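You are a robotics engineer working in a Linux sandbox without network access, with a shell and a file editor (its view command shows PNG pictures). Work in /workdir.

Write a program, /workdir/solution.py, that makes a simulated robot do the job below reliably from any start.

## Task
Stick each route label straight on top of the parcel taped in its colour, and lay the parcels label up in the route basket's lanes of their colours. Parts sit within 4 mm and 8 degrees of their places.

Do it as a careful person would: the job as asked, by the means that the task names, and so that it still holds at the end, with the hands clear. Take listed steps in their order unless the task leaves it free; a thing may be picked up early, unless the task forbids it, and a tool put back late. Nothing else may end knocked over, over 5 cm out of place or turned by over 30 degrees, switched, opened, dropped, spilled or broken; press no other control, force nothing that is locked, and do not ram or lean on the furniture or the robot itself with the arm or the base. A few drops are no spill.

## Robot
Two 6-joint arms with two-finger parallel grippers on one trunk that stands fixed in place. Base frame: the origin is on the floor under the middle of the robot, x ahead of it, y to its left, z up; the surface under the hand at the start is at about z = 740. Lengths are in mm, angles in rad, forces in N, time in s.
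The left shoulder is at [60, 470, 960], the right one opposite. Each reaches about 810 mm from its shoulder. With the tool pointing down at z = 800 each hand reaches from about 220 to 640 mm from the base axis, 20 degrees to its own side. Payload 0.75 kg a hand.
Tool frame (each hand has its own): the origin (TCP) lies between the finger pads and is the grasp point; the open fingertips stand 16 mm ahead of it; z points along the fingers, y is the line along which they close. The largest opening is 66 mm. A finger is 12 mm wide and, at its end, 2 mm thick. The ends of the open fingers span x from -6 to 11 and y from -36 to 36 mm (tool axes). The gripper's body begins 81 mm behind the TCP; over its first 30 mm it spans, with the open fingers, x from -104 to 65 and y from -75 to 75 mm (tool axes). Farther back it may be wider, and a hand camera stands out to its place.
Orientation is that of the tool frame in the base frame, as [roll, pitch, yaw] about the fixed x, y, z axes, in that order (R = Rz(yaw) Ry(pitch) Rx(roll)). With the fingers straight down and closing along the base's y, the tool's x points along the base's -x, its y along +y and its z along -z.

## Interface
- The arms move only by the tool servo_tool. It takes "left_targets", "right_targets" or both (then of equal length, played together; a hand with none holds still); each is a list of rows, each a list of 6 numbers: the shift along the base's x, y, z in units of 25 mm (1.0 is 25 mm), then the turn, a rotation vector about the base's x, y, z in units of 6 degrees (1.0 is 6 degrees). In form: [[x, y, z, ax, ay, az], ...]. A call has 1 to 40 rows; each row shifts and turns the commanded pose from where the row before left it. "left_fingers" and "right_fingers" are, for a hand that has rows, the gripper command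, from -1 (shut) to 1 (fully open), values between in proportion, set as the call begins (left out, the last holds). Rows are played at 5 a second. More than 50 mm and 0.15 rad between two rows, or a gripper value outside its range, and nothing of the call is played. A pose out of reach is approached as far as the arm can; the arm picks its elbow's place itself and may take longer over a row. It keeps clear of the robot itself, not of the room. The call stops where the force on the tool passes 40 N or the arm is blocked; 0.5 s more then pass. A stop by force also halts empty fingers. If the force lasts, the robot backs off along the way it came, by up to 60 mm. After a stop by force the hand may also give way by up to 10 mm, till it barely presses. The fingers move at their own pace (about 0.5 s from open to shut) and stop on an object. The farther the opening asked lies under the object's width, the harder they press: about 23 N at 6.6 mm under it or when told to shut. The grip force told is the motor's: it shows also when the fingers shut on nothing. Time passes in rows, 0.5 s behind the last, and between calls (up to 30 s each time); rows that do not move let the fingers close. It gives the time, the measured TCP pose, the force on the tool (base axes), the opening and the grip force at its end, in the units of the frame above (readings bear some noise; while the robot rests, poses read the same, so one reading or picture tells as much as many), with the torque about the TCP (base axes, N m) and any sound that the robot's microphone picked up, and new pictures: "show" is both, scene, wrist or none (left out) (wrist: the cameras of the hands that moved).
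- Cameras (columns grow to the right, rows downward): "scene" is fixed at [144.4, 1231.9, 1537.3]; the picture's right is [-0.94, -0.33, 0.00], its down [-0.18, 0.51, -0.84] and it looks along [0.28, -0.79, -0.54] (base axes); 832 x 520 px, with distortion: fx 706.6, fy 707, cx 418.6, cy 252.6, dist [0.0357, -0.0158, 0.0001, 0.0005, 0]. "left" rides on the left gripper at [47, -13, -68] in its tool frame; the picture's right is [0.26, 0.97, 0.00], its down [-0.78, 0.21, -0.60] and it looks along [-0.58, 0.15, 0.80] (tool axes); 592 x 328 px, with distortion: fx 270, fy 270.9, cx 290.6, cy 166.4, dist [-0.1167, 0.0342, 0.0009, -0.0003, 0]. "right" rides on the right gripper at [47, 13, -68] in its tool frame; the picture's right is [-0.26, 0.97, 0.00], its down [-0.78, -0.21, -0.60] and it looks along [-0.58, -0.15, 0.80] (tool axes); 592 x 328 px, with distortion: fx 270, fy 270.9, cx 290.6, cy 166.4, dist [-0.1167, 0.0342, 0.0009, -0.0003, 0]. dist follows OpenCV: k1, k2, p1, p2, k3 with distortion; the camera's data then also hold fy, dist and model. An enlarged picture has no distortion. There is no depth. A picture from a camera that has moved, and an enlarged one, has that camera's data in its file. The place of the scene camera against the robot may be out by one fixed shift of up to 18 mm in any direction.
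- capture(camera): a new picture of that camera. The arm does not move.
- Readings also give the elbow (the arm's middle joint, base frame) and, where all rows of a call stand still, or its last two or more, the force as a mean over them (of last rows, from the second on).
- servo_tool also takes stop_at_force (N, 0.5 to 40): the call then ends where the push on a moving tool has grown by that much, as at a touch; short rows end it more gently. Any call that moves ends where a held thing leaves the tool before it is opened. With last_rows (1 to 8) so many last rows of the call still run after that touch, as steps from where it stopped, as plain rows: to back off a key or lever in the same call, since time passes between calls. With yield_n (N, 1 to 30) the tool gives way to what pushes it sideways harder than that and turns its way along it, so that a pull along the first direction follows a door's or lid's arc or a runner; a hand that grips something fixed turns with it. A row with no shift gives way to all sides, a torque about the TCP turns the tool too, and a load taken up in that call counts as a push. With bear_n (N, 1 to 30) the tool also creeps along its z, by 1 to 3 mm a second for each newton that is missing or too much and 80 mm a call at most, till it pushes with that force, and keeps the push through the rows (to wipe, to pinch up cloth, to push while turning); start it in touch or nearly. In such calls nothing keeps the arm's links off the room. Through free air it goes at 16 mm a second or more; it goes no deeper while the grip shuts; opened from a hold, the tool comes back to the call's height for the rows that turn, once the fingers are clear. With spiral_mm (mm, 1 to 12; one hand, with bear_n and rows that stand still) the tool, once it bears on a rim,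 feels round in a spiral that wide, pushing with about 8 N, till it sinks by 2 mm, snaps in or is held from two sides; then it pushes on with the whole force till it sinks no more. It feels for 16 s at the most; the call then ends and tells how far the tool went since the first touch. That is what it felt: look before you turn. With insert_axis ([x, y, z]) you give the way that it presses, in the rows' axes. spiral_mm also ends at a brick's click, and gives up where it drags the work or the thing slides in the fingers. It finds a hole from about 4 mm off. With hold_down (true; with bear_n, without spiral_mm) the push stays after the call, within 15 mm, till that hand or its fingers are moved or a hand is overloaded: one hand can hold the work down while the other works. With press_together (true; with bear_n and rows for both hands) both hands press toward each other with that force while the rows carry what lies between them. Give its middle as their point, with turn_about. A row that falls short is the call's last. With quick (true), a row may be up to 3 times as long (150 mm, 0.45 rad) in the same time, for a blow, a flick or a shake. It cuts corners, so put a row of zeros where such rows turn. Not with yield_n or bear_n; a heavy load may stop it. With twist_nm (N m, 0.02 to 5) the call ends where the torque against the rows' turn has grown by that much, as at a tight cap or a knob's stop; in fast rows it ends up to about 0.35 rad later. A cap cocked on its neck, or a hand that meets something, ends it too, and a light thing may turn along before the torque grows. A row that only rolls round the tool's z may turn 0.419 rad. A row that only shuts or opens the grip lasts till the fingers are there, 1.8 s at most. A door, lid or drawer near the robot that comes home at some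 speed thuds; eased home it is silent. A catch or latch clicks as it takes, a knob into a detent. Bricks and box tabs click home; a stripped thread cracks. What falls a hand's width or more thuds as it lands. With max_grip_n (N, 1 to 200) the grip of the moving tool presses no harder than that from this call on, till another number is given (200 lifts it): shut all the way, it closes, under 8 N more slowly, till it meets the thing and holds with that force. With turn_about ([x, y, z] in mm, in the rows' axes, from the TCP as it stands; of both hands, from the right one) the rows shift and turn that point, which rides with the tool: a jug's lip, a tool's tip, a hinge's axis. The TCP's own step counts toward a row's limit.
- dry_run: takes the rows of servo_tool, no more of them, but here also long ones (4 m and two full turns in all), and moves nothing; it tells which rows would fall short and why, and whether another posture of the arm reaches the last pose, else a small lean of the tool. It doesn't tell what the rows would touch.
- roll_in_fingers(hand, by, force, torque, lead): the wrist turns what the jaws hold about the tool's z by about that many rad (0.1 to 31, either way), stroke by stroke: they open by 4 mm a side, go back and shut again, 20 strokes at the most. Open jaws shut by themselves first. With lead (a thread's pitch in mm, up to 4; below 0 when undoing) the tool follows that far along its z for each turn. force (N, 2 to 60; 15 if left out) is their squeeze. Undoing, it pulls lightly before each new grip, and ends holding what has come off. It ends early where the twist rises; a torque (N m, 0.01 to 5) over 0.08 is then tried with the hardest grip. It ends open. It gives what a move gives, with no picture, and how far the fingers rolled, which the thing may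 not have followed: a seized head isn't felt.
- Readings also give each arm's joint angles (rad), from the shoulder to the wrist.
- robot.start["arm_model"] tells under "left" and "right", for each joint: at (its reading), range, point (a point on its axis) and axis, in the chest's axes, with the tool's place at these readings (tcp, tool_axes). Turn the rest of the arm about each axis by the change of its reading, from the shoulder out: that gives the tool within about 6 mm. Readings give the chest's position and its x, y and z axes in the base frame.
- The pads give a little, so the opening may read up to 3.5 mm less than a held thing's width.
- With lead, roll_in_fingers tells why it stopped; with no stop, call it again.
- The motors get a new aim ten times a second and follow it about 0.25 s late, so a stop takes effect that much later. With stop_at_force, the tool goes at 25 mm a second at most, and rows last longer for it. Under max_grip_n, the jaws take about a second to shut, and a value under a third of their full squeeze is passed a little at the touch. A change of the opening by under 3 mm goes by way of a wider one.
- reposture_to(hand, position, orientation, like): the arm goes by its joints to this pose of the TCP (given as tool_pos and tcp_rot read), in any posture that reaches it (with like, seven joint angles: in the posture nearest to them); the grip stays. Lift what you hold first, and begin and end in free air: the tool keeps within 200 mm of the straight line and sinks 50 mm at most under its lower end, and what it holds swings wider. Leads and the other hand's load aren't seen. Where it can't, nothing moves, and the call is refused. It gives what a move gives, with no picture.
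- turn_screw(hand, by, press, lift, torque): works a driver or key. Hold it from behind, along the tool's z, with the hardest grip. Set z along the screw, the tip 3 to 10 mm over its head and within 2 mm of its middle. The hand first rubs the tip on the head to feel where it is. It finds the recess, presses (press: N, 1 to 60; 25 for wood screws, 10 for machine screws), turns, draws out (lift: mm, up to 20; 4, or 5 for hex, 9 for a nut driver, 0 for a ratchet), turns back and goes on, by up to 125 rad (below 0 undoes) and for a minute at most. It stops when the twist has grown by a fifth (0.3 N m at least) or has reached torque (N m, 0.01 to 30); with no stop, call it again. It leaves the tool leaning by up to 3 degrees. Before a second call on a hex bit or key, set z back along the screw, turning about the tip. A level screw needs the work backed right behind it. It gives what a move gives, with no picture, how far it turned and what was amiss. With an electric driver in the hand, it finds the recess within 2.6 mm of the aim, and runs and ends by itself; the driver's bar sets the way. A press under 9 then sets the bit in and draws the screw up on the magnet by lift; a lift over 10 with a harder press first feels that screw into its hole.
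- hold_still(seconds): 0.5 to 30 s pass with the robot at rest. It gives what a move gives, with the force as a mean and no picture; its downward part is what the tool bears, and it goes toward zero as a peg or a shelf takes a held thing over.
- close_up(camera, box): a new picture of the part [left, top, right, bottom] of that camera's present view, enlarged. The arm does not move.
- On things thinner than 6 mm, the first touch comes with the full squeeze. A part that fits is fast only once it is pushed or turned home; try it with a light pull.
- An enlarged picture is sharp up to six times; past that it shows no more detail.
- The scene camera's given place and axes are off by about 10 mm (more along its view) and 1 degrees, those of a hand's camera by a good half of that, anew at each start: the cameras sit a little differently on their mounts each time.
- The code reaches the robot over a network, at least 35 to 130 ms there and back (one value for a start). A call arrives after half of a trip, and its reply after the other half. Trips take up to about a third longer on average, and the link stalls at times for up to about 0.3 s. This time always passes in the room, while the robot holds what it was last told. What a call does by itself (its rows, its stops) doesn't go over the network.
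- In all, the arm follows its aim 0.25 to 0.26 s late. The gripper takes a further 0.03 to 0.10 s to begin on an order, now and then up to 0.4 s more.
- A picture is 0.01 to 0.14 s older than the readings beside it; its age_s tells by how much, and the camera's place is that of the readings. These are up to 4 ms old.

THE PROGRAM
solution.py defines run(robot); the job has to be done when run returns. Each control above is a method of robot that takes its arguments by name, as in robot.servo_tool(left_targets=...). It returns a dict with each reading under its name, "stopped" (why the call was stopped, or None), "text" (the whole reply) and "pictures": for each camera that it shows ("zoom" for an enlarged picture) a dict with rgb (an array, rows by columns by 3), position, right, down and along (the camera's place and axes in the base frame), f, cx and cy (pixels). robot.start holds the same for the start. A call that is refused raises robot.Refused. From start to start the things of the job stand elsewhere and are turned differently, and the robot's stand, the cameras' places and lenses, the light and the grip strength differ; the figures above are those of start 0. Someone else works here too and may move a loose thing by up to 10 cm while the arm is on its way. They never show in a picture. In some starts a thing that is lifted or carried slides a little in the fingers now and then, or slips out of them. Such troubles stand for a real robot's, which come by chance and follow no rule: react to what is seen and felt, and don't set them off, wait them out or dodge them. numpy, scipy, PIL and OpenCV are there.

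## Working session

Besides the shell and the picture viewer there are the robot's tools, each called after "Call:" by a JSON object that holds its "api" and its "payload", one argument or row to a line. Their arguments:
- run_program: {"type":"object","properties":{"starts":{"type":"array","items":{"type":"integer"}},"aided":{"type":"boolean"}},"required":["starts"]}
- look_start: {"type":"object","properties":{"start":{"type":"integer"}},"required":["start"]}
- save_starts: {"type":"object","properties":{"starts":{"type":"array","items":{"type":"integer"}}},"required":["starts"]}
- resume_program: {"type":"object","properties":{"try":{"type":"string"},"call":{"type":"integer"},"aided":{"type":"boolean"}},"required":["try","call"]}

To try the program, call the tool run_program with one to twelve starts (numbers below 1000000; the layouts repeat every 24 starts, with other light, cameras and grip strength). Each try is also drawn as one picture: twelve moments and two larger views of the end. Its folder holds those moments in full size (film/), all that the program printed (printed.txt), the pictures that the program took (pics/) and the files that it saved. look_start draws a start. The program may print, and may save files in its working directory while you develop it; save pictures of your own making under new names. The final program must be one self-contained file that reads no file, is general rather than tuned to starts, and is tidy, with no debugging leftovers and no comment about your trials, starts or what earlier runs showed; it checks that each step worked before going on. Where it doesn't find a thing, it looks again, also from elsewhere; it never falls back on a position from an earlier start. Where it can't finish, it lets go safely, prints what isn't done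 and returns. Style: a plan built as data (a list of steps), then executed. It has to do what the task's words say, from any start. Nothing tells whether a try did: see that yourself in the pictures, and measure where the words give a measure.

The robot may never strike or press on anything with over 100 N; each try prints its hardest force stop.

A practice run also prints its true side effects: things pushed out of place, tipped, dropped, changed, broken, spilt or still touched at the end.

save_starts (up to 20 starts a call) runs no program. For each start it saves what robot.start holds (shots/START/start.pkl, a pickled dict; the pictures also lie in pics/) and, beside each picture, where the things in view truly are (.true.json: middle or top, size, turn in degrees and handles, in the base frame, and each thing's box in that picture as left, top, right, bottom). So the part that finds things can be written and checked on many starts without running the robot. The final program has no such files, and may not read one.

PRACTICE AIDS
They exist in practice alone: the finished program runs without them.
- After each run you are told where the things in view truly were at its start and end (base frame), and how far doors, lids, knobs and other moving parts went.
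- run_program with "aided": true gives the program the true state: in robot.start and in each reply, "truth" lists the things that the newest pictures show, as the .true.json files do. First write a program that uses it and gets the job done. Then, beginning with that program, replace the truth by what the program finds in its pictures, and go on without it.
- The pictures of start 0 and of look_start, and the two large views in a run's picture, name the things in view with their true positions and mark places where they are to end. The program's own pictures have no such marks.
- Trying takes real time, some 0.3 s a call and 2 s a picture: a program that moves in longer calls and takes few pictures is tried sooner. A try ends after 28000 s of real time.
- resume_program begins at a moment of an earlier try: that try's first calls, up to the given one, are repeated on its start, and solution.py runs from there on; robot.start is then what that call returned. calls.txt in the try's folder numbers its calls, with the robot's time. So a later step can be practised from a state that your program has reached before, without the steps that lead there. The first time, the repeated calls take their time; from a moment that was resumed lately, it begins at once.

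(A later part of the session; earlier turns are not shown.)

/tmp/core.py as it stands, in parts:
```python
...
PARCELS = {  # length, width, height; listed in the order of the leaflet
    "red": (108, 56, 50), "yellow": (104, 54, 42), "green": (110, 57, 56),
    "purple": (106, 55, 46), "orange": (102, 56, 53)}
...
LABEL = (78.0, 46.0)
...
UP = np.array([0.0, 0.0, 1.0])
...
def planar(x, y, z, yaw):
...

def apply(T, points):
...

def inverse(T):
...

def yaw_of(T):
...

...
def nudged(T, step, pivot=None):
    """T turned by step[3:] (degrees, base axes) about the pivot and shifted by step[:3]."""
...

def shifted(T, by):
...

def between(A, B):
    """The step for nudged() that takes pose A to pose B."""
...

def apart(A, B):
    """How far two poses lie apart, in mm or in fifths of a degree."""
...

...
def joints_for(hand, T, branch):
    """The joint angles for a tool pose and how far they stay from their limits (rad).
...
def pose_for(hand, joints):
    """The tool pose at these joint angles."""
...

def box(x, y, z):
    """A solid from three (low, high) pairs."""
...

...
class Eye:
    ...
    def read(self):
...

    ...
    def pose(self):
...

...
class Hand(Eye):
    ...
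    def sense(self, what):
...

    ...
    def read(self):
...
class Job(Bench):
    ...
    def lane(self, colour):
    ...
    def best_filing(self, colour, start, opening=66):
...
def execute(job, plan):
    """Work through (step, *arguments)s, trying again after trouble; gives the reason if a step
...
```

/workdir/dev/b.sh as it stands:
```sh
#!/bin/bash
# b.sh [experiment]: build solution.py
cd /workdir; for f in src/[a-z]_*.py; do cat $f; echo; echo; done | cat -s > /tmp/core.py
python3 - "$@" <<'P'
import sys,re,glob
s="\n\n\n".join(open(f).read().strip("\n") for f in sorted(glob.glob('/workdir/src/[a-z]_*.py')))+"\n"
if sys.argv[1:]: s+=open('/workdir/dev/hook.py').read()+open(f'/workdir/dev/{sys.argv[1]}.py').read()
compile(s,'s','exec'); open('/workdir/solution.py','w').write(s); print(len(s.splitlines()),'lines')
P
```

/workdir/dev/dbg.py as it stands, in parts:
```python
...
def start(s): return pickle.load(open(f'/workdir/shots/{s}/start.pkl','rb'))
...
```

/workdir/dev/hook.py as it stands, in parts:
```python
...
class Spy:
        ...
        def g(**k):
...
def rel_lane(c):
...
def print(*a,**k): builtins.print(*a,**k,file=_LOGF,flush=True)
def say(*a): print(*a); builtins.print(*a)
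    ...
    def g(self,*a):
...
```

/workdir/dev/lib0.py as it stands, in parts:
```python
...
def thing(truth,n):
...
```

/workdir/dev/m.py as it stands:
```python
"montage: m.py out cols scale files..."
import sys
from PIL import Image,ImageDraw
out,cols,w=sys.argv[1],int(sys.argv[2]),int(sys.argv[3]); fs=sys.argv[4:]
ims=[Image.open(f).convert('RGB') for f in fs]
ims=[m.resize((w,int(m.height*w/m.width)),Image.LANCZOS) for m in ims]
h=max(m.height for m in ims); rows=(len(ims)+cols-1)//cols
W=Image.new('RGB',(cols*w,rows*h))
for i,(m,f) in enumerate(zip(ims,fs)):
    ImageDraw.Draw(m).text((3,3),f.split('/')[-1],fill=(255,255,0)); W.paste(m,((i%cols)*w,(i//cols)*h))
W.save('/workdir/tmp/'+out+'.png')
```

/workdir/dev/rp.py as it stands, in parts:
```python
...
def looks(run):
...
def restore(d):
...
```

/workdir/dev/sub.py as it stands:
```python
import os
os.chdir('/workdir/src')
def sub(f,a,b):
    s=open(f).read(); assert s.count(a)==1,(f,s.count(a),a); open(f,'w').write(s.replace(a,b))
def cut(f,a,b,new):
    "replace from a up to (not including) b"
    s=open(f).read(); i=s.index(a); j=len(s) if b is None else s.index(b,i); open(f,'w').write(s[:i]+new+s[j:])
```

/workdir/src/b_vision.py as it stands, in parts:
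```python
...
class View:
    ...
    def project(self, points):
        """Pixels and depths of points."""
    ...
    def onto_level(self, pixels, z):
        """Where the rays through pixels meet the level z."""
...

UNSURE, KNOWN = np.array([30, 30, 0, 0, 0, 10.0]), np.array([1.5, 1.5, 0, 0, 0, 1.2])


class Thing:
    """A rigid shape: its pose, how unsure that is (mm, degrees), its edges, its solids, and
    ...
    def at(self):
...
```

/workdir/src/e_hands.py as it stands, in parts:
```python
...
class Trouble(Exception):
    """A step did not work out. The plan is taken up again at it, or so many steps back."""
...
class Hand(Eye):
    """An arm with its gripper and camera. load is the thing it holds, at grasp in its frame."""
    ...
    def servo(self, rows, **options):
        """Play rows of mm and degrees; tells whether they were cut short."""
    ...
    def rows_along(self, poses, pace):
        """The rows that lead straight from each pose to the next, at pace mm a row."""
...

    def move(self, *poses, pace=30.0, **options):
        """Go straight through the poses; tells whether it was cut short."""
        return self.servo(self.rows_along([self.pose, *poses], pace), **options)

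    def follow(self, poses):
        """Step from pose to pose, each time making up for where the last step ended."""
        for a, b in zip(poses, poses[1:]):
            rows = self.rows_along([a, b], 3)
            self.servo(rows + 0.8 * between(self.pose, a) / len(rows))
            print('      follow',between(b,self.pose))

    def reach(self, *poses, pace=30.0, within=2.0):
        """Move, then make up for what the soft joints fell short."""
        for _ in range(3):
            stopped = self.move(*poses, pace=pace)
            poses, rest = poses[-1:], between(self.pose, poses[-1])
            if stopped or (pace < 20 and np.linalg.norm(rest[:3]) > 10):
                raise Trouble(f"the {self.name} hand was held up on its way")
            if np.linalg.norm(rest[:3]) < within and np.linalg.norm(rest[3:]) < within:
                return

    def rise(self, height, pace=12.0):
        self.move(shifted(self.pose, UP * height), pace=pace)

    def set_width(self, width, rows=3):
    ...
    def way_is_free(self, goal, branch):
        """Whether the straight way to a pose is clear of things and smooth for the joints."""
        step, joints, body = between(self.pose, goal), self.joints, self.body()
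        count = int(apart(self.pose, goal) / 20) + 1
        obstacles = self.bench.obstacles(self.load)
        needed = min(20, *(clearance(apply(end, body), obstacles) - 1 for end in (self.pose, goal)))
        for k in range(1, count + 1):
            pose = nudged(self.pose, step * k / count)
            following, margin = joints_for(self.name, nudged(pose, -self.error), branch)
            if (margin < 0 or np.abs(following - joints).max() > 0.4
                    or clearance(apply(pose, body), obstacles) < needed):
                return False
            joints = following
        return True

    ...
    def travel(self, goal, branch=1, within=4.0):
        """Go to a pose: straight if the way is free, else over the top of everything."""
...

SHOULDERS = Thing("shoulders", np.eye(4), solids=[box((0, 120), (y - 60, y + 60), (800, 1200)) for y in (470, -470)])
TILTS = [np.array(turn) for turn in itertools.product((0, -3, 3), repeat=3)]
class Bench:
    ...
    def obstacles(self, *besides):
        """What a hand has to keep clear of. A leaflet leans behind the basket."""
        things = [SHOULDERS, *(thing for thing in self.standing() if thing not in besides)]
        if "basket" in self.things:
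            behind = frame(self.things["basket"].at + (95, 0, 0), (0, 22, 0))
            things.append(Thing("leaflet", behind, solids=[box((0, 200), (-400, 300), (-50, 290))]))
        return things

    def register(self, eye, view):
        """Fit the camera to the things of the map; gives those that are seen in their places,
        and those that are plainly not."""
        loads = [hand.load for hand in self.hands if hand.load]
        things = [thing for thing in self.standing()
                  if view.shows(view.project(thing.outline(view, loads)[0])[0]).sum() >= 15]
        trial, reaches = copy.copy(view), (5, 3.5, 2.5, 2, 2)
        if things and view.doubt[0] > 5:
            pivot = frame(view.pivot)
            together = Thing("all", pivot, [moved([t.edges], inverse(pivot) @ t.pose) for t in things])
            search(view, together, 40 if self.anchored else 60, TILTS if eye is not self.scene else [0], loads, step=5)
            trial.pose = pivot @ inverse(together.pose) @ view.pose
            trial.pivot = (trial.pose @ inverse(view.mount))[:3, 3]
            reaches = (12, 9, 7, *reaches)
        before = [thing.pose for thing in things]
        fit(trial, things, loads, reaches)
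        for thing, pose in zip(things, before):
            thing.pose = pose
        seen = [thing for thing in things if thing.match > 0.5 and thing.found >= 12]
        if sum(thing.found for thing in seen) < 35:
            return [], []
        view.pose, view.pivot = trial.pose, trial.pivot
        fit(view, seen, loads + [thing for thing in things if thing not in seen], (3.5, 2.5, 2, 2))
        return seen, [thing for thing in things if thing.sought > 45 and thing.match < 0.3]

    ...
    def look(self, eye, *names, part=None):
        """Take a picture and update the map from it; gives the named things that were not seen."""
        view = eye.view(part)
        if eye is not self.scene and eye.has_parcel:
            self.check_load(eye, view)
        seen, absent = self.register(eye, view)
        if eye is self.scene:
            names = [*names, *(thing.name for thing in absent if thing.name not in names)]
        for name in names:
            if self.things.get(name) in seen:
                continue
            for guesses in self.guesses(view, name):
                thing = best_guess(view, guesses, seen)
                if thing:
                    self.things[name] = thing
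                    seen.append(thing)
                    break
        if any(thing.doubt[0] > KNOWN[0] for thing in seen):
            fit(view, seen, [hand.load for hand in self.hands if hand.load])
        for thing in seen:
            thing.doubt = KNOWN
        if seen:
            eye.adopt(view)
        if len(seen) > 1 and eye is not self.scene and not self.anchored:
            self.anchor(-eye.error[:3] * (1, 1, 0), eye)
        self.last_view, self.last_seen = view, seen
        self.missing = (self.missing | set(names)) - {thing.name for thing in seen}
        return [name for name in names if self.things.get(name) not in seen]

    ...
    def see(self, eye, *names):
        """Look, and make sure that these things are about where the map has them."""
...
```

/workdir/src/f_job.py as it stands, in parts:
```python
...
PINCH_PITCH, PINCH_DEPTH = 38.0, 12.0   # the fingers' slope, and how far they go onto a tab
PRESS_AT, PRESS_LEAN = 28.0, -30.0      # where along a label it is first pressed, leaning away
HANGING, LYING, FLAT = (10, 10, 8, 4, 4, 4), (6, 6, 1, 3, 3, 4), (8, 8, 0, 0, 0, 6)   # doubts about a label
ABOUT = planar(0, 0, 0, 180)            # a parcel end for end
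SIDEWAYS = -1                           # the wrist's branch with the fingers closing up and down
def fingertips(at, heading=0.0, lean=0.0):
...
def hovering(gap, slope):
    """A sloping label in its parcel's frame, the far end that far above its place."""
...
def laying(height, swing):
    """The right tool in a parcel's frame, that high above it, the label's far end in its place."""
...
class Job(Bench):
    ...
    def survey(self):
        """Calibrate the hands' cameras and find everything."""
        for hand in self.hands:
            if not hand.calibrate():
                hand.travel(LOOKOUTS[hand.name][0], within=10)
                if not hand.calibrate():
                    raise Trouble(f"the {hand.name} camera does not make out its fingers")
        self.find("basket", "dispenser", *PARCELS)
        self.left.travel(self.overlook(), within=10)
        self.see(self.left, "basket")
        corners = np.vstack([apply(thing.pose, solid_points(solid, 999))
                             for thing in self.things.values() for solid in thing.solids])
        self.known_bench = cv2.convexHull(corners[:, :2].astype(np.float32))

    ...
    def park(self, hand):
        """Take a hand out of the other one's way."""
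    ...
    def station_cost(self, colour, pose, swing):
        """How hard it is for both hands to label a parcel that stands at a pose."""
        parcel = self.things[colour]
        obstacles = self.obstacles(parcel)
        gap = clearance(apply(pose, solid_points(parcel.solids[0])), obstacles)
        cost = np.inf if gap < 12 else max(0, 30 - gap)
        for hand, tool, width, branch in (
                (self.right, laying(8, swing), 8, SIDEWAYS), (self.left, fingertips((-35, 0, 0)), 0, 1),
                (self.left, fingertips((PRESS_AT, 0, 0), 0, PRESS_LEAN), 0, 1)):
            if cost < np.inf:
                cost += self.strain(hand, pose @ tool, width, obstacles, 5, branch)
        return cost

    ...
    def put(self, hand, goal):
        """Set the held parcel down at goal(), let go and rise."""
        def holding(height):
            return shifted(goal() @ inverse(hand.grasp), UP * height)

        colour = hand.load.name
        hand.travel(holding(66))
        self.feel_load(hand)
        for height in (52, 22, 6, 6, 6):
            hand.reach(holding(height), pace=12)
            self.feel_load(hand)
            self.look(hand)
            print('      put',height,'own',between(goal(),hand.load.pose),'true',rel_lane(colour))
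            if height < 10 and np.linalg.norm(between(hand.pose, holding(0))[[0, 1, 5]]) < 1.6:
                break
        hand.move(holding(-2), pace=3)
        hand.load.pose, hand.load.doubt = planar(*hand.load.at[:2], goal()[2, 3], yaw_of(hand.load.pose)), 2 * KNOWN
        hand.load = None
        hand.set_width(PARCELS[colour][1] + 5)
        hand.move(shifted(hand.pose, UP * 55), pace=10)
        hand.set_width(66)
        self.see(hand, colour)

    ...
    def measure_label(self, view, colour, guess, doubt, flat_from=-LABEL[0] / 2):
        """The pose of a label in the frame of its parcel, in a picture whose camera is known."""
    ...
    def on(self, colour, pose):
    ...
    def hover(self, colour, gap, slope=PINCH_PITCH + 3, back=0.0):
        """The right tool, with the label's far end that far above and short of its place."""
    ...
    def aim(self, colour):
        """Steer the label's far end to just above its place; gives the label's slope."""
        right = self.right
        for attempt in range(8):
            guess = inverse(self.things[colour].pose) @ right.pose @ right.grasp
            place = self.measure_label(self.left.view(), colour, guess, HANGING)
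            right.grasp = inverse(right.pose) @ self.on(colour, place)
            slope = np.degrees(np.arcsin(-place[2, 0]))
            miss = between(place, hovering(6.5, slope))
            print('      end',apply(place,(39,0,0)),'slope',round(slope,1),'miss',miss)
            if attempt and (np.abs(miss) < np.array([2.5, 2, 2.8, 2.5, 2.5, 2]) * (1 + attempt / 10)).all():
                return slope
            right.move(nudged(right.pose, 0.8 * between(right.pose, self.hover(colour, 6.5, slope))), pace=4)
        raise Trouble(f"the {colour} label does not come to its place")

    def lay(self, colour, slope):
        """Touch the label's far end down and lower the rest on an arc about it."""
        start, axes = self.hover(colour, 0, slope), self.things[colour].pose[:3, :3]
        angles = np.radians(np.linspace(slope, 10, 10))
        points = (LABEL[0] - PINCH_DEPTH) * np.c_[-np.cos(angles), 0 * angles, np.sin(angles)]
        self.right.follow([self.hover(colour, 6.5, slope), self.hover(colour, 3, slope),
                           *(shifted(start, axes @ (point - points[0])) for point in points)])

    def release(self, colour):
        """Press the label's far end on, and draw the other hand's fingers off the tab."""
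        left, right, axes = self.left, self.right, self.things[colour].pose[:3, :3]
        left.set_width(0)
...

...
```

```bash
cd /workdir && cat > dev/t23.py <<'E'
exec(open('/workdir/dev/rp.py').read())
np.set_printoptions(precision=2,suppress=True,linewidth=200)
for run,ls in (('028_start5',(120,121,122)),('028_start7',(142,143))):
    L=looks(run)
    for l in ls:
        job,eye=restore(L[l]); h=job.left
        print(run,l,'left q',h.joints,'read',h.sense('tool_pos'),h.sense('tcp_rot'),'elbow',h.sense('elbow'),'right',job.right.sense('tool_pos'),job.right.sense('elbow'))
        c='orange' if '5' in run[-1] else 'red'
        if c=='orange':
            r=job.best_filing(c,job.things[c].pose,PARCELS[c][1]+6); g=job.things[c].pose@r[2]
        else:
            r=job.best_filing(c,job.lane(c),PARCELS[c][1]+6); g=None if r[2] is None else shifted(r[3]@r[2],UP*75)
        if g is not None: print('  goal',g[:3,3],g[:3,2],joints_for('left',nudged(g,-h.error),1))
E
python3 dev/t23.py; sed -n 556,565p runs/028_start5/calls.txt; sed -n 646,654p runs/028_start7/calls.txt; cat runs/028_start5/printed.txt | tail -5; python3 -c "
import pickle;s=pickle.load(open('shots/0/start.pkl','rb'));print([ (j['range']) for j in s['arm_model']['left']['joints']] if 'joints' in s['arm_model']['left'] else s['arm_model']['left'])"
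```

```text
028_start5 120 left q [ 0.63  0.96  0.    0.74 -0.38  1.08 -2.54] read [624.0, 143.3, 868.8] [-3.0, -0.487, -0.178] elbow [287.0, 306.1, 1082.9] right [326.0, -315.0, 982.4] [33.1, -513.0, 1262.2]
  goal [604.97 154.73 794.5 ] [ 0.42 -0.02 -0.91] (array([ 0.64,  0.94,  0.  ,  1.03, -0.46,  0.83, -2.39]), np.float64(0.2771586987163349))
028_start5 121 left q [ 0.64  0.88  0.    1.02 -0.43  0.89 -2.42] read [598.9, 147.3, 830.1] [-3.026, -0.492, -0.157] elbow [276.0, 309.0, 1104.0] right [326.0, -315.0, 982.4] [33.1, -513.0, 1262.2]
  goal [604.93 154.63 794.5 ] [ 0.42 -0.02 -0.91] (array([ 0.64,  0.94,  0.  ,  1.02, -0.44,  0.84, -2.39]), np.float64(0.27897549853598336))
028_start5 122 left q [ 0.65  0.85  0.    0.92 -0.37  1.02 -2.52] read [600.4, 139.3, 881.6] [-3.025, -0.48, -0.188] elbow [271.0, 311.1, 1114.1] right [325.8, -313.5, 1002.3] [26.0, -524.9, 1259.0]
  goal [604.82 154.88 794.5 ] [ 0.42 -0.02 -0.91] (array([ 0.64,  0.94,  0.  ,  1.02, -0.45,  0.83, -2.4 ]), np.float64(0.2761647054057309))
028_start7 142 left q [ 0.33  0.78  0.    1.03  0.08  1.38 -2.72] read [562.8, 280.1, 864.4] [3.089, 0.064, 0.101] elbow [298.9, 386.9, 1132.1] right [330.4, -297.3, 959.4] [46.9, -491.1, 1265.0]
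  goal [552.   501.75 868.  ] [ 0.  0. -1.] (array([-0.09,  0.61,  0.  ,  1.31,  0.06,  1.29, -0.  ]), np.float64(0.6102064941112925))
028_start7 143 left q [ 0.3   0.76  0.    1.05  0.06  1.39 -3.06] read [563.8, 302.4, 865.0] [3.087, 0.063, -0.204] elbow [298.7, 396.0, 1135.1] right [330.4, -297.3, 959.4] [46.9, -491.1, 1265.0]
  goal [551.77 502.64 868.  ] [ 0.  0. -1.] (array([-0.08,  0.59,  0.  ,  1.35,  0.06,  1.22,  0.01]), np.float64(0.6333010212587975))
556 711.7 s servo_tool
557 712.5 s servo_tool
558 712.5 s capture
559 713.7 s servo_tool
560 714.8 s servo_tool
561 714.9 s capture
562 716.4 s servo_tool
563 717.4 s servo_tool
564 718.8 s servo_tool
565 719.7 s servo_tool
646 883.7 s servo_tool
647 884.5 s servo_tool
648 884.6 s capture
649 886.7 s servo_tool
650 887.7 s servo_tool
651 888.6 s servo_tool
652 888.7 s capture
653 891.3 s servo_tool
654 892.1 s servo_tool
peel ('yellow',) L43: the right camera does not see the dispenser where it was
file ('orange',) L110: row 1 steps farther than a row can; nothing moved
file ('orange',) L121: the left hand was held up on its way
file ('orange',) L124: the left hand was held up on its way
wall 930 red L0,0,1 P1,0,0 yel L0,-0,1 P0,2,0 gre pur L-2,-1,-0 P-1,1,0 ora L-1,-1,0 P4,3,1
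{'at': [0.91036, 0.318, 0.0, 1.35822, 0.00017, 1.48754, 0.90617], 'range': [[-3.05433, 3.05433], [-1.81514, 1.22173], [0.0, 0.0], [0.03491, 3.10669], [-3.05433, 3.05433], [-1.8326, 2.19911], [-3.05433, 3.05433]], 'point': [[60.0, 470.0, -48.0], [60.0, 470.0, 0.0], [60.0, 470.0, 0.0], [152.2, 351.3, 266.3], [274.2, 194.2, 245.3], [335.3, 115.7, 234.8], [333.8, 117.5, 130.0]], 'axis': [[0.0, 0.0, -1.0], [0.7897, 0.6135, 0.0], [0.0, 0.0, 0.0], [0.7897, 0.6135, 0.0], [-0.61, 0.7853, 0.1053], [0.7897, 0.6135, -0.0001], [0.0137, -0.0174, 0.9998]], 'slides': [False, False, False, False, False, False, False], 'tcp': [332.6, 119.1, 35.1], 'tool_axes': [[-0.9999, 0.0032, 0.0129], [0.0034, 0.9998, 0.0174], [-0.0129, 0.0174, -0.9998]]}
```

```bash
cd /workdir && cat > dev/t24.py <<'E'
exec(open('/workdir/dev/rp.py').read())
import re
np.set_printoptions(precision=2,suppress=True,linewidth=200)
J=[0,1,3,4,5,6]
for st in (0,1,2,5,7,8):
    run=f'028_start{st}'; L=looks(run); log=open(f'/workdir/runs/{run}/log.txt').read()
    errs={int(m[1]):(m[2],np.array(m[3].split(),float),sum(int(x) for x in re.findall(r':(\d+)/',m[4]))) for m in re.finditer(r' L(\d+) c\d+ (left|right) missed \[\] err \[(.*?)\](.*)',log)}
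    for name in ('left','right'):
        rows=[]
        for l,(h,e,n) in errs.items():
            if h!=name or l not in L or n<120: continue
            d=L[l]; E=d['eyes'][name]
            if E['load'] is not None and E['load']['name'] in PARCELS: continue
            q=np.array(d['reading'][name+'_joint angles']); rows.append((l,q,E['turning'],e))
        A=[];B=[]
        for (l0,q0,t0,e0),(l1,q1,t1,e1) in zip(rows,rows[1:]):
            if l1-l0>1 or np.abs(q1-q0).max()>0.45: continue
            T=pose_for(name,q1); Jac=np.array([between(T,pose_for(name,q1+np.eye(7)[j]*1e-3)) for j in J]).T
            A.append(Jac*(t1-t0)[J]); B.append(e1-e0)
        if len(A)<6: continue
        w=np.array([1,1,1,2,2,2.]); A=np.array(A)*w[None,:,None]; B=np.array(B)*w
        x,*_=np.linalg.lstsq(A.reshape(-1,6),B.ravel(),rcond=None); r=B-A@x
        cov=np.linalg.pinv(A.reshape(-1,6).T@A.reshape(-1,6))*r.var()
        print(st,name,len(A),'mrad',x,'+-',np.sqrt(np.diag(cov)),'rms',np.sqrt((B**2).mean(0))/w,'->',np.sqrt((r**2).mean(0))/w)
E
python3 dev/t24.py
```

```text
0 left 21 mrad [-0.25  0.16  0.08 -0.37 -0.02 -0.38] +- [0.19 0.2  0.26 0.4  0.52 0.64] rms [0.68 0.68 0.32 0.27 0.25 0.14] -> [0.67 0.67 0.33 0.27 0.25 0.14]
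1 left 30 mrad [-0.46  0.27 -0.18 -0.56 -0.95 -0.03] +- [0.23 0.2  0.25 0.47 0.57 0.73] rms [0.98 0.83 0.48 0.28 0.22 0.25] -> [0.92 0.83 0.45 0.29 0.22 0.25]
2 left 22 mrad [ 0.06  0.27 -0.13 -0.32 -0.14 -0.16] +- [0.16 0.21 0.18 0.35 0.43 0.58] rms [0.39 0.51 0.43 0.22 0.19 0.09] -> [0.37 0.51 0.41 0.22 0.19 0.09]
5 left 21 mrad [ 0.38  0.12 -1.07 -0.75 -1.99 -1.15] +- [0.25 0.42 0.41 0.84 0.8  1.26] rms [1.24 1.32 0.99 0.3  0.34 0.52] -> [1.11 1.38 0.76 0.3  0.37 0.51]
7 left 25 mrad [ 0.06  0.21 -0.2  -0.06 -1.32  0.08] +- [0.17 0.15 0.23 0.42 0.46 0.72] rms [0.63 0.56 0.47 0.27 0.33 0.29] -> [0.57 0.47 0.45 0.29 0.33 0.28]
8 left 24 mrad [ 0.12  0.1  -0.24 -0.17  0.13 -0.62] +- [0.18 0.22 0.18 0.45 0.33 0.62] rms [0.56 0.64 0.57 0.24 0.15 0.16] -> [0.52 0.6  0.58 0.25 0.15 0.15]
```

```bash
cd /workdir && python3 dev/m.py a 2 800 runs/028_start5/L11[6789]_left.jpg runs/028_start5/L12[01]_left.jpg; sed -n 245,270p runs/028_start5/log.txt | cut -c1-200
```

```text
           ~~~~~~~~~~^^^^^^^^^^^^^^^^^^^^^^^^^^^^^^^^^^^^^^^^^^^^^^^^^^^^^^^
  File "solution.py", line 828, in servo
    self.bench.reading = self.robot.servo_tool(**{f"{self.name}_targets": targets}, **options)
                         ~~~~~~~~~~~~~~~~~~~~~^^^^^^^^^^^^^^^^^^^^^^^^^^^^^^^^^^^^^^^^^^^^^^^^
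  File "solution.py", line 1629, in g
    rep=f(**k); s.note(rep); s.n+=1; s.last=rep
           ~~~~~~~~~~~~^^
Refused: row 1 steps farther than a row can; nothing moved

== recover t 675.0 c 518 wall 844
 L111 c523 scene missed [] err [16.4 11.8  3.8 -0.1  1.1 -0.2] bas:236/244~0.97 dis:72/72~1.00 yel:108/130~0.72 pur:115/133~0.81 ora:123/161~0.59 red:113/139~0.68
== file orange t 679.3 c 523 wall 850
 L112 c526 left missed [] err [ 4.3  8.2 -0.7 -6.5  3.   3.4] bas:150/156~0.99 pur:106/122~0.79
 L113 c528 left missed [] err [ 2.6  8.1 -2.4 -6.   2.7  3.7] bas:118/126~0.96 pur:75/95~0.59
 L114 c532 left missed [] err [-1.8  8.8 -6.9 -6.2  4.4  5.7] dis:13/15~0.82 gre:27/27~1.00 ora:145/150~0.92
 L115 c535 left missed [] err [-1.9 10.4 -5.2 -5.9  4.3  5.9] ora:139/147~0.94
 L116 c543 left missed [] err [ 3.5  9.7 -2.  -6.5  3.1  3.6] bas:25/33~0.76 pur:67/69~0.91
      put 52 own [-1.3  3.8 48.2  0.5 -0.  -0.2] true [  -1.5    3.7   53.5 -180. ]
 L117 c547 left missed [] err [ 3.3  9.5 -1.5 -6.5  3.   3.6] bas:24/27~0.89 pur:55/55~1.00
      put 22 own [-1.1 -1.1 23.9  0.1  0.2  0.6] true [  -1.2   -0.3   28.5 -179. ]
 L118 c550 left missed [] err [ 3.1 10.  -1.8 -6.5  2.9  3.6] bas:31/31~1.00 pur:20/20~1.00
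      put 6 own [-0.7 -0.1  5.4 -1.3  0.8 -0.2] true [  -0.2   -0.2   10.5 -180. ]
```

View /workdir/tmp/a.png

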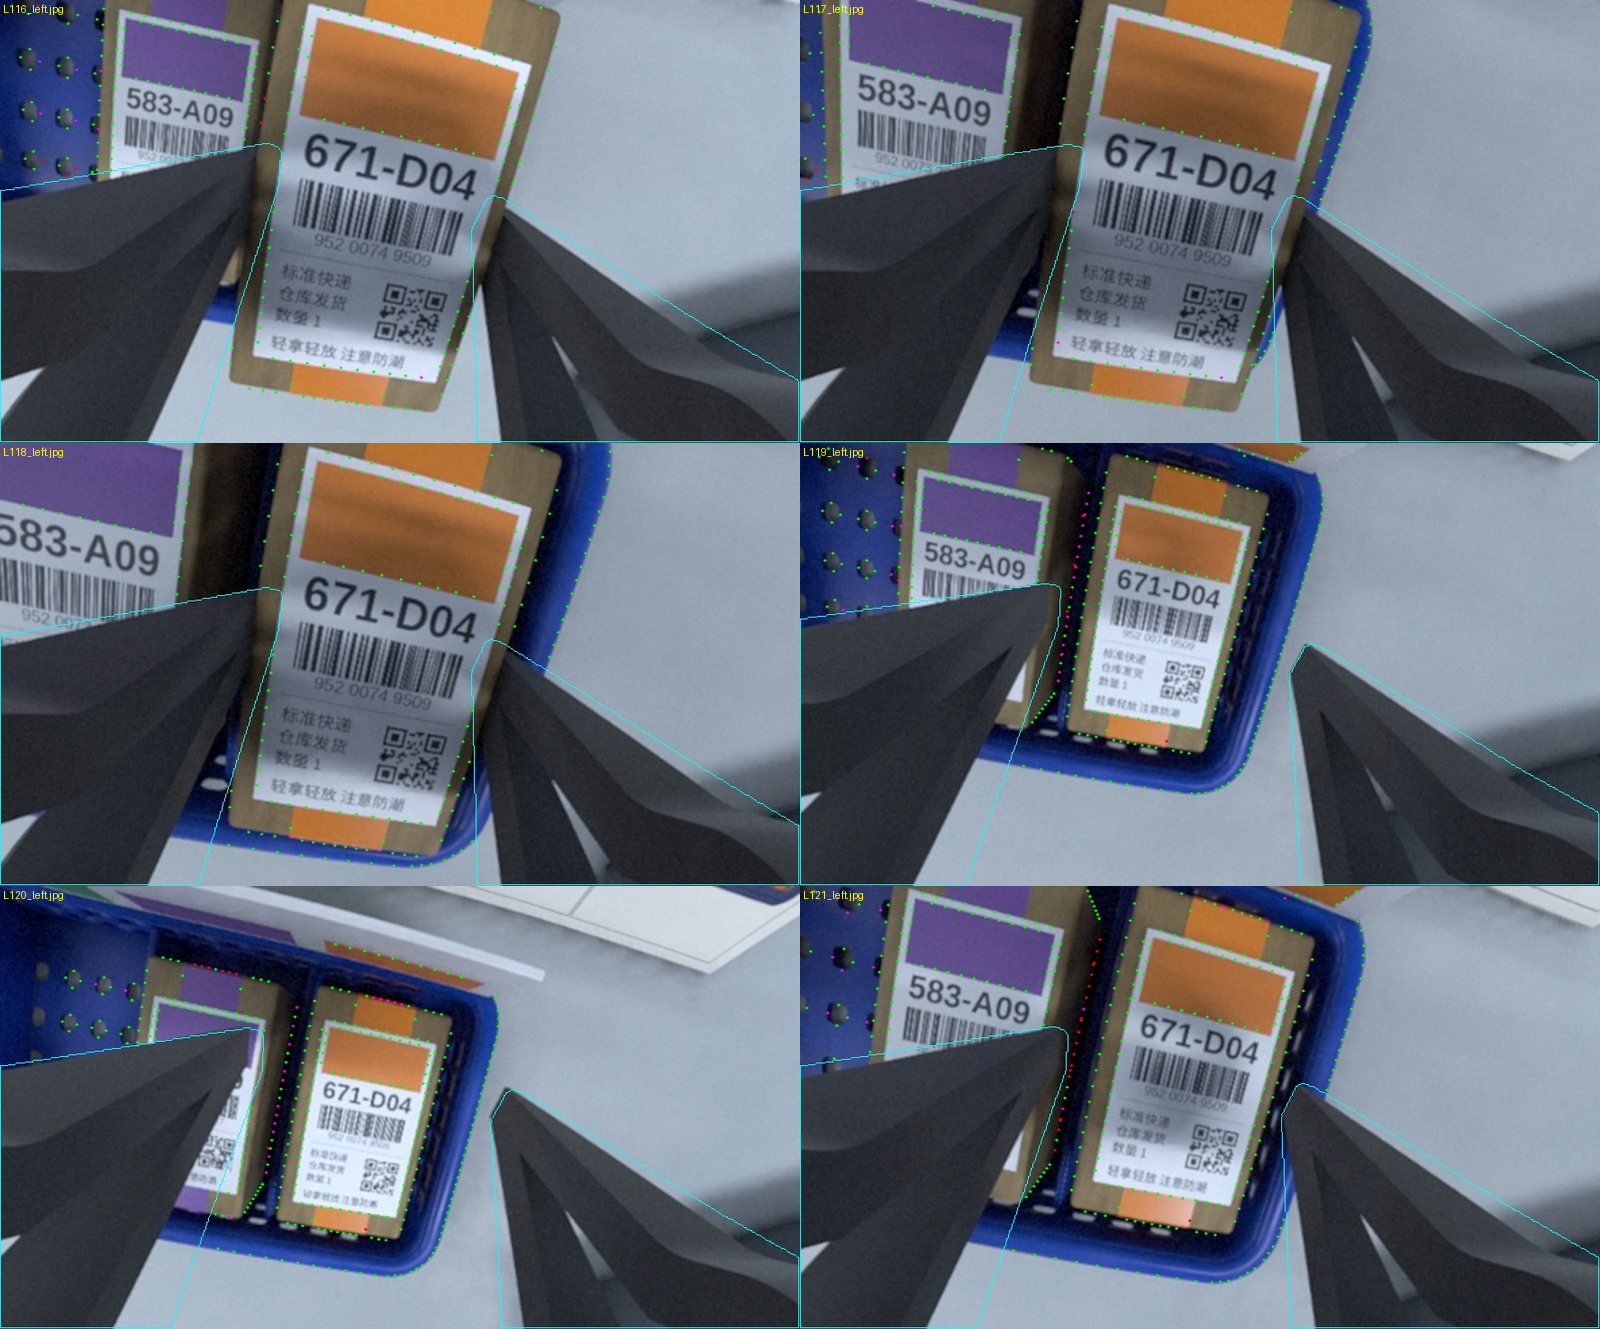

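```bash
cd /workdir && cp -r src tmp/src_028 && cat > /tmp/ed.py <<'E'
import sys; sys.path.insert(0,'/workdir/dev')
from sub import *
# doubts
sub('b_vision.py','''UNSURE, KNOWN = np.array([30, 30, 0, 0, 0, 10.0]), np.array([1.5, 1.5, 0, 0, 0, 1.2])
''','''UNSURE = np.array([30, 30, 0, 0, 0, 10.0])
KNOWN = np.array([1.5, 1.5, 0, 0, 0, 1.2])
FIRM = np.array([0.3, 0.3, 0, 0, 0, 0.15])
''')
sub('e_hands.py','''            thing.doubt = KNOWN
        if seen:''','''            thing.doubt = np.minimum(thing.doubt, KNOWN)
        if seen:''')
sub('e_hands.py','''        if sum(thing.found for thing in seen) < 35:''','''        if sum(thing.found for thing in seen) < (35 if view.doubt[0] > 5 else 25):''')
# stand
sub('e_hands.py','''SHOULDERS = Thing("shoulders", np.eye(4), solids=[box((0, 120), (y - 60, y + 60), (800, 1200)) for y in (470, -470)])''',
'''ROBOT = Thing("robot", np.eye(4), solids=[box((-200, 188), (-700, 700), (600, 845)),
                                          box((0, 120), (410, 530), (800, 1200)),
                                          box((0, 120), (-530, -410), (800, 1200))])''')
sub('e_hands.py','things = [SHOULDERS, ','things = [ROBOT, ')
sub('e_hands.py','def move(self, *poses, pace=30.0,','def move(self, *poses, pace=24.0,')
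cut('e_hands.py','    def follow(','    def rise(','''    def follow(self, poses):
        """Step from pose to pose, each time making up for where the last step ended."""
        for a, b in zip(poses, poses[1:]):
            rows = self.rows_along([a, b], 3)
            self.servo(rows + 0.6 * np.clip(between(self.pose, a), -4, 4) / len(rows))

    def reach(self, *poses, pace=24.0, within=2.0):
        """Move, then make up for what the soft joints fell short."""
        for attempt in range(3):
            stopped = self.move(*poses, pace=pace)
            poses, rest = poses[-1:], between(self.pose, poses[-1])
            allowed = 10 if pace < 20 else 25 if attempt else np.inf
            if stopped or np.linalg.norm(rest[:3]) > allowed:
                raise Trouble(f"the {self.name} hand was held up on its way")
            if np.linalg.norm(rest[:3]) < within and np.linalg.norm(rest[3:]) < within:
                return

''')
sub('e_hands.py','''        count = int(apart(self.pose, goal) / 20) + 1
''','''        if np.linalg.norm(step[3:]) > 150:
            return False
        count = int(apart(self.pose, goal) / 20) + 1
''')
sub('f_job.py','''        self.see(self.left, "basket")
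        corners''','''        self.see(self.left, "basket")
        self.things["basket"].doubt = FIRM
        corners''')
sub('f_job.py','''                (self.right, laying(8, swing), 8, SIDEWAYS), (self.left, fingertips((-35, 0, 0)), 0, 1),
''','''                (self.right, laying(8, swing), 8, SIDEWAYS),
                (self.right, shifted(laying(14, swing), (-34, 0, 0)), 8, SIDEWAYS),
                (self.left, fingertips((-35, 0, 0)), 0, 1),
''')
# laying
cut('f_job.py','    def lay(','    def release(','''    def end_miss(self, colour, chord):
        """How far a label's far end, which touches the parcel, lies from its place."""
        view, bent = self.left.view(), hovering(0, 1.5 * chord - PINCH_PITCH / 2)
        place = self.measure_label(view, colour, bent, TOUCHING, 8)
        end, goal = (apply(self.on(colour, pose), (LABEL[0] / 2, 0, 0)) for pose in (place, np.eye(4)))
        return view.onto_level([view.project(end)[0]], goal[2])[0] - goal

    def lay(self, colour, slope):
        """Touch the label's far end down and lower the rest on an arc about it. The end slides
        till the label lies nearly flat, and is steered for so long."""
        def on_arc(chord):
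            now, first = np.radians([chord, slope])
            way = np.array([np.cos(first) - np.cos(now), 0, np.sin(now) - np.sin(first)])
            return shifted(start, (LABEL[0] - PINCH_DEPTH) * self.things[colour].pose[:3, :3] @ way)

        right, start = self.right, self.hover(colour, 0, slope)
        right.follow([self.hover(colour, 6.5, slope), self.hover(colour, 2, slope), on_arc(slope - 4)])
        for before, chord in itertools.pairwise((slope - 4, 30, 26, 23, 20)):
            right.follow([on_arc(before), on_arc(chord)])
            miss = self.end_miss(colour, chord)
            start = shifted(start, (between(on_arc(chord), right.pose)[:3] - miss) * (1, 1, 0))
        right.follow([on_arc(chord) for chord in (20, 17.5, 15, 12.5, 10)])

''')
sub('f_job.py','HANGING, LYING, FLAT = (10, 10, 8, 4, 4, 4), (6, 6, 1, 3, 3, 4), (8, 8, 0, 0, 0, 6)','HANGING, TOUCHING, FLAT = (10, 10, 8, 4, 4, 4), (6, 6, 1.5, 3, 6, 4), (8, 8, 0, 0, 0, 6)')
sub('f_job.py','''            print('      end',apply(place,(39,0,0)),'slope',round(slope,1),'miss',miss)
''','')
sub('f_job.py','''            print('      put',height,'own',between(goal(),hand.load.pose),'true',rel_lane(colour))
''','')
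E
python3 /tmp/ed.py && cat >> dev/hook.py <<'E'
_servo=Hand.servo
def servo_(self,rows,**k):
    r=_servo(self,rows,**k)
    for l in self.bench.reading['text'].replace('; ','\n').split('\n'):
        if 'out of reach' in l: print('   [short]',self.robot.n,l[:260]); break
    return r
Hand.servo=servo_
_follow=Hand.follow
def follow_(self,poses): _follow(self,poses); print('      follow',between(poses[-1],self.pose))
Hand.follow=follow_
_em=Job.end_miss
def em_(self,c,chord): r=_em(self,c,chord); print('      end_miss',chord,r@self.things[c].pose[:3,:3]); return r
Job.end_miss=em_
E
cat > dev/x6.py <<'E'
def put(self, hand, goal):
    def holding(height): return shifted(goal() @ inverse(hand.grasp), UP * height)
    def tell(w,pic=True):
        if pic: self.look(hand)
        print('   PUT',w,'hand',between(holding(0),hand.pose),'F',hand.sense('wrist_force'),'w',hand.width,'true',rel_lane(colour) if pic else '',TRUTH[colour+'-taped parcel']['centre'] if pic else '')
    colour = hand.load.name
    hand.travel(holding(66))
    for height in (52, 22, 6):
        hand.reach(holding(height), pace=12); tell(height,0); tell(height)
    for attempt in range(3):
        hand.reach(holding(4), pace=4, within=1.2); tell('4',0)
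        hand.move(holding(-2), pace=2); tell('-2',0); tell('-2')
        if np.linalg.norm(between(hand.pose, holding(0))[[0, 1]]) < 1.3: break
    hand.load.pose, hand.load.doubt = planar(*hand.load.at[:2], goal()[2, 3], yaw_of(hand.load.pose)), 2 * KNOWN
    hand.load = None
    hand.set_width(PARCELS[colour][1] + 5); tell('open')
    top=hand.pose
    hand.move(shifted(top, UP * 10), pace=10); tell('up10')
    hand.move(shifted(top, UP * 55), pace=10); tell('up55')
    hand.set_width(66)
    self.see(hand, colour); print('   PUT own',between(goal(),self.things[colour].pose))
Job.put=put
def run(robot):
    job=Job(Spy(robot)); execute(job,[('survey',)])
    job.park(job.right)
    for c in sorted(PARCELS,key=lambda c:PARCELS[c][2]):
        if job.best_filing(c,job.things[c].pose)[1] is not None: execute(job,[('file',c)])
    say(TROUBLES[:3])
E
dev/b.sh x6
```

```text
1766 lines
```

Call:
{"api": "run_program", "payload": {
  "starts": [5,8,4],
  "aided": true
}}

```text
start 5: the program ran to its end; ended at 321 s after 336 calls; force stops 0; side effects: none; picture: runs/031_start5/film.png
truly, at the start (base frame, mm): route basket middle [611.0, 295.0, 787.0], turned -93.0 degrees; red-taped parcel middle [413.0, 140.0, 765.0], turned -81.0 degrees; red route label middle [444.0, -126.0, 815.0], turned -69.0 degrees; yellow-taped parcel middle [355.0, 507.0, 761.0], turned 163.0 degrees; yellow route label middle [511.0, -296.0, 815.0], turned -69.0 degrees; green-taped parcel middle [323.0, -21.0, 768.0], turned 13.0 degrees; green route label middle [422.0, -69.0, 815.0], turned -69.0 degrees; purple-taped parcel middle [435.0, 376.0, 763.0], turned 76.0 degrees; purple route label middle [489.0, -240.0, 815.0], turned -69.0 degrees; orange-taped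 parcel middle [377.0, 236.0, 766.0], turned -97.0 degrees; orange route label middle [466.0, -183.0, 815.0], turned -69.0 degrees; label dispenser middle [499.0, -170.0, 777.0], turned -69.0 degrees
truly, at the end (base frame, mm): route basket middle [611.0, 295.0, 787.0], turned -93.0 degrees; red-taped parcel middle [619.0, 442.0, 769.0], turned -93.0 degrees; red route label middle [444.0, -126.0, 815.0], turned -69.0 degrees; yellow-taped parcel middle [617.0, 370.0, 765.0], turned 87.0 degrees; yellow route label middle [511.0, -296.0, 815.0], turned -69.0 degrees; green-taped parcel middle [612.0, 295.0, 772.0], turned 88.0 degrees; green route label middle [422.0, -69.0, 815.0], turned -69.0 degrees; purple-taped parcel middle [610.0, 220.0, 767.0], turned -93.0 degrees; purple route label middle [489.0, -240.0, 815.0], turned -69.0 degrees; orange-taped parcel middle [604.0, 148.0, 770.0], turned 87.0 degrees; orange route label middle [466.0, -183.0, 815.0], turned -69.0 degrees; leaflet middle [824.0, 152.0, 873.0], turned -91.0 degrees; plaster box middle [555.0, 630.0, 751.0], turned 5.0 degrees; hand cream box middle [405.0, 630.0, 753.0], turned -5.0 degrees
truly, parts that move: brown folding box inner wall turns from 90 (shut) to 0 (open) degrees: -0 at the start, -0 to -0 on the way, -0 at the end; brown folding box right front ear turns from 90 (shut) to 0 (open) degrees: -0 at the start, -0 to -0 on the way, -0 at the end; brown folding box wall top turns from 90 (shut) to 0 (open) degrees: -0 at the start, -0 to -0 on the way, -0 at the end; brown folding box left front ear turns from 90 (shut) to 0 (open) degrees: -0 at the start, -0 to -0 on the way, -0 at the end
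["file ('green',) L56: a place is out of the left hand's reach", "file ('green',) L59: a place is out of the left hand's reach"]

start 8: the program ran to its end; ended at 285 s after 270 calls; force stops 0; side effects: none; picture: runs/031_start8/film.png
truly, at the start (base frame, mm): route basket middle [571.0, 201.0, 787.0], turned -95.0 degrees; red-taped parcel middle [392.0, 76.0, 765.0], turned -72.0 degrees; red route label middle [538.0, -163.0, 815.0], turned -92.0 degrees; yellow-taped parcel middle [407.0, 449.0, 761.0], turned 22.0 degrees; yellow route label middle [533.0, -346.0, 815.0], turned -92.0 degrees; green-taped parcel middle [427.0, -85.0, 768.0], turned -9.0 degrees; green route label middle [540.0, -102.0, 815.0], turned -92.0 degrees; purple-taped parcel middle [397.0, 183.0, 763.0], turned -89.0 degrees; purple route label middle [534.0, -285.0, 815.0], turned -92.0 degrees; orange-taped parcel middle [324.0, 268.0, 766.0], turned -93.0 degrees; orange route label middle [536.0, -224.0, 815.0], turned -92.0 degrees; label dispenser middle [571.0, -225.0, 777.0], turned -92.0 degrees
truly, at the end (base frame, mm): route basket middle [571.0, 201.0, 787.0], turned -95.0 degrees; red-taped parcel middle [587.0, 347.0, 769.0], turned -95.0 degrees; red route label middle [538.0, -163.0, 815.0], turned -92.0 degrees; yellow-taped parcel middle [578.0, 274.0, 765.0], turned -95.0 degrees; yellow route label middle [533.0, -346.0, 815.0], turned -92.0 degrees; green-taped parcel middle [571.0, 201.0, 772.0], turned 85.0 degrees; green route label middle [540.0, -102.0, 815.0], turned -92.0 degrees; purple-taped parcel middle [565.0, 126.0, 767.0], turned 85.0 degrees; purple route label middle [534.0, -285.0, 815.0], turned -92.0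 degrees; orange-taped parcel middle [558.0, 53.0, 770.0], turned 85.0 degrees; orange route label middle [536.0, -224.0, 815.0], turned -92.0 degrees; leaflet middle [800.0, 36.0, 873.0], turned -89.0 degrees; plaster box middle [505.0, 580.0, 751.0], turned 5.0 degrees; label dispenser middle [571.0, -225.0, 777.0], turned -92.0 degrees; hand cream box middle [355.0, 580.0, 753.0], turned -4.0 degrees
truly, parts that move: brown folding box inner wall turns from 90 (shut) to 0 (open) degrees: -0 at the start, -0 to -0 on the way, -0 at the end; brown folding box wall top turns from 90 (shut) to 0 (open) degrees: -0 at the start, -0 to -0 on the way, -0 at the end; brown folding box front wall turns from 90 (shut) to 0 (open) degrees: -0 at the start, -0 to -0 on the way, -0 at the end
[]

start 4: the program ran to its end; ended at 187 s after 174 calls; force stops 0; side effects: none; picture: runs/031_start4/film.png
truly, at the start (base frame, mm): route basket middle [559.0, 297.0, 787.0], turned 71.0 degrees; red-taped parcel middle [427.0, -5.0, 765.0], turned 95.0 degrees; red route label middle [560.0, -72.0, 815.0], turned -82.0 degrees; yellow-taped parcel middle [330.0, 439.0, 761.0], turned 143.0 degrees; yellow route label middle [585.0, -253.0, 815.0], turned -82.0 degrees; green-taped parcel middle [379.0, -200.0, 768.0], turned -84.0 degrees; green route label middle [552.0, -11.0, 815.0], turned -82.0 degrees; purple-taped parcel middle [318.0, 137.0, 763.0], turned -69.0 degrees; purple route label middle [577.0, -193.0, 815.0], turned -82.0 degrees; orange-taped parcel middle [335.0, 269.0, 766.0], turned -102.0 degrees; orange route label middle [569.0, -132.0, 815.0], turned -82.0 degrees; label dispenser middle [603.0, -128.0, 777.0],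 turned -82.0 degrees
truly, at the end (base frame, mm): route basket middle [559.0, 297.0, 787.0], turned 71.0 degrees; red-taped parcel middle [510.0, 157.0, 769.0], turned 71.0 degrees; red route label middle [560.0, -72.0, 815.0], turned -82.0 degrees; yellow-taped parcel middle [536.0, 229.0, 765.0], turned -110.0 degrees; yellow route label middle [585.0, -253.0, 815.0], turned -82.0 degrees; green-taped parcel middle [379.0, -200.0, 768.0], turned -84.0 degrees; green route label middle [552.0, -11.0, 815.0], turned -82.0 degrees; purple-taped parcel middle [583.0, 367.0, 767.0], turned 71.0 degrees; purple route label middle [577.0, -193.0, 815.0], turned -82.0 degrees; orange-taped parcel middle [608.0, 437.0, 770.0], turned -109.0 degrees; orange route label middle [569.0, -132.0, 815.0], turned -82.0 degrees; plaster box middle [505.0, 580.0, 751.0], turned 5.0 degrees; hand cream box middle [355.0, 580.0, 753.0], turned -5.0 degrees; brown folding box inner wall middle [430.0, 686.0, 741.0], turned to -0.0 degrees (shut 90.0, open 0.0); brown folding box right front ear middle [543.0, 746.0, 741.0], turned to -0.0 degrees (shut 90.0, open 0.0); leaflet middle [816.0, 98.0, 873.0], turned -91.0 degrees
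truly, parts that move: brown folding box left front ear turns from 90 (shut) to 0 (open) degrees: -0 at the start, -0 to -0 on the way, -0 at the end; brown folding box left side turns from 90 (shut) to 0 (open) degrees: -0 at the start, -0 to -0 on the way, -0 at the end; brown folding box front wall turns from 90 (shut) to 0 (open) degrees: -0 at the start, -0 to -0 on the way, -0 at the end; brown folding box inner wall turns from 90 (shut) to 0 (open) degrees: -0 at the start, -0 to -0 on the way, -0 at the end; brown folding box wall top turns from 90 (shut) to 0 (open) degrees: -0 at the start, -0 to -0 on the way, -0 at the end; brown folding box right front ear turns from 90 (shut) to 0 (open) degrees: -0 at the start, -0 to -0 on the way, -0 at the end
[]
```

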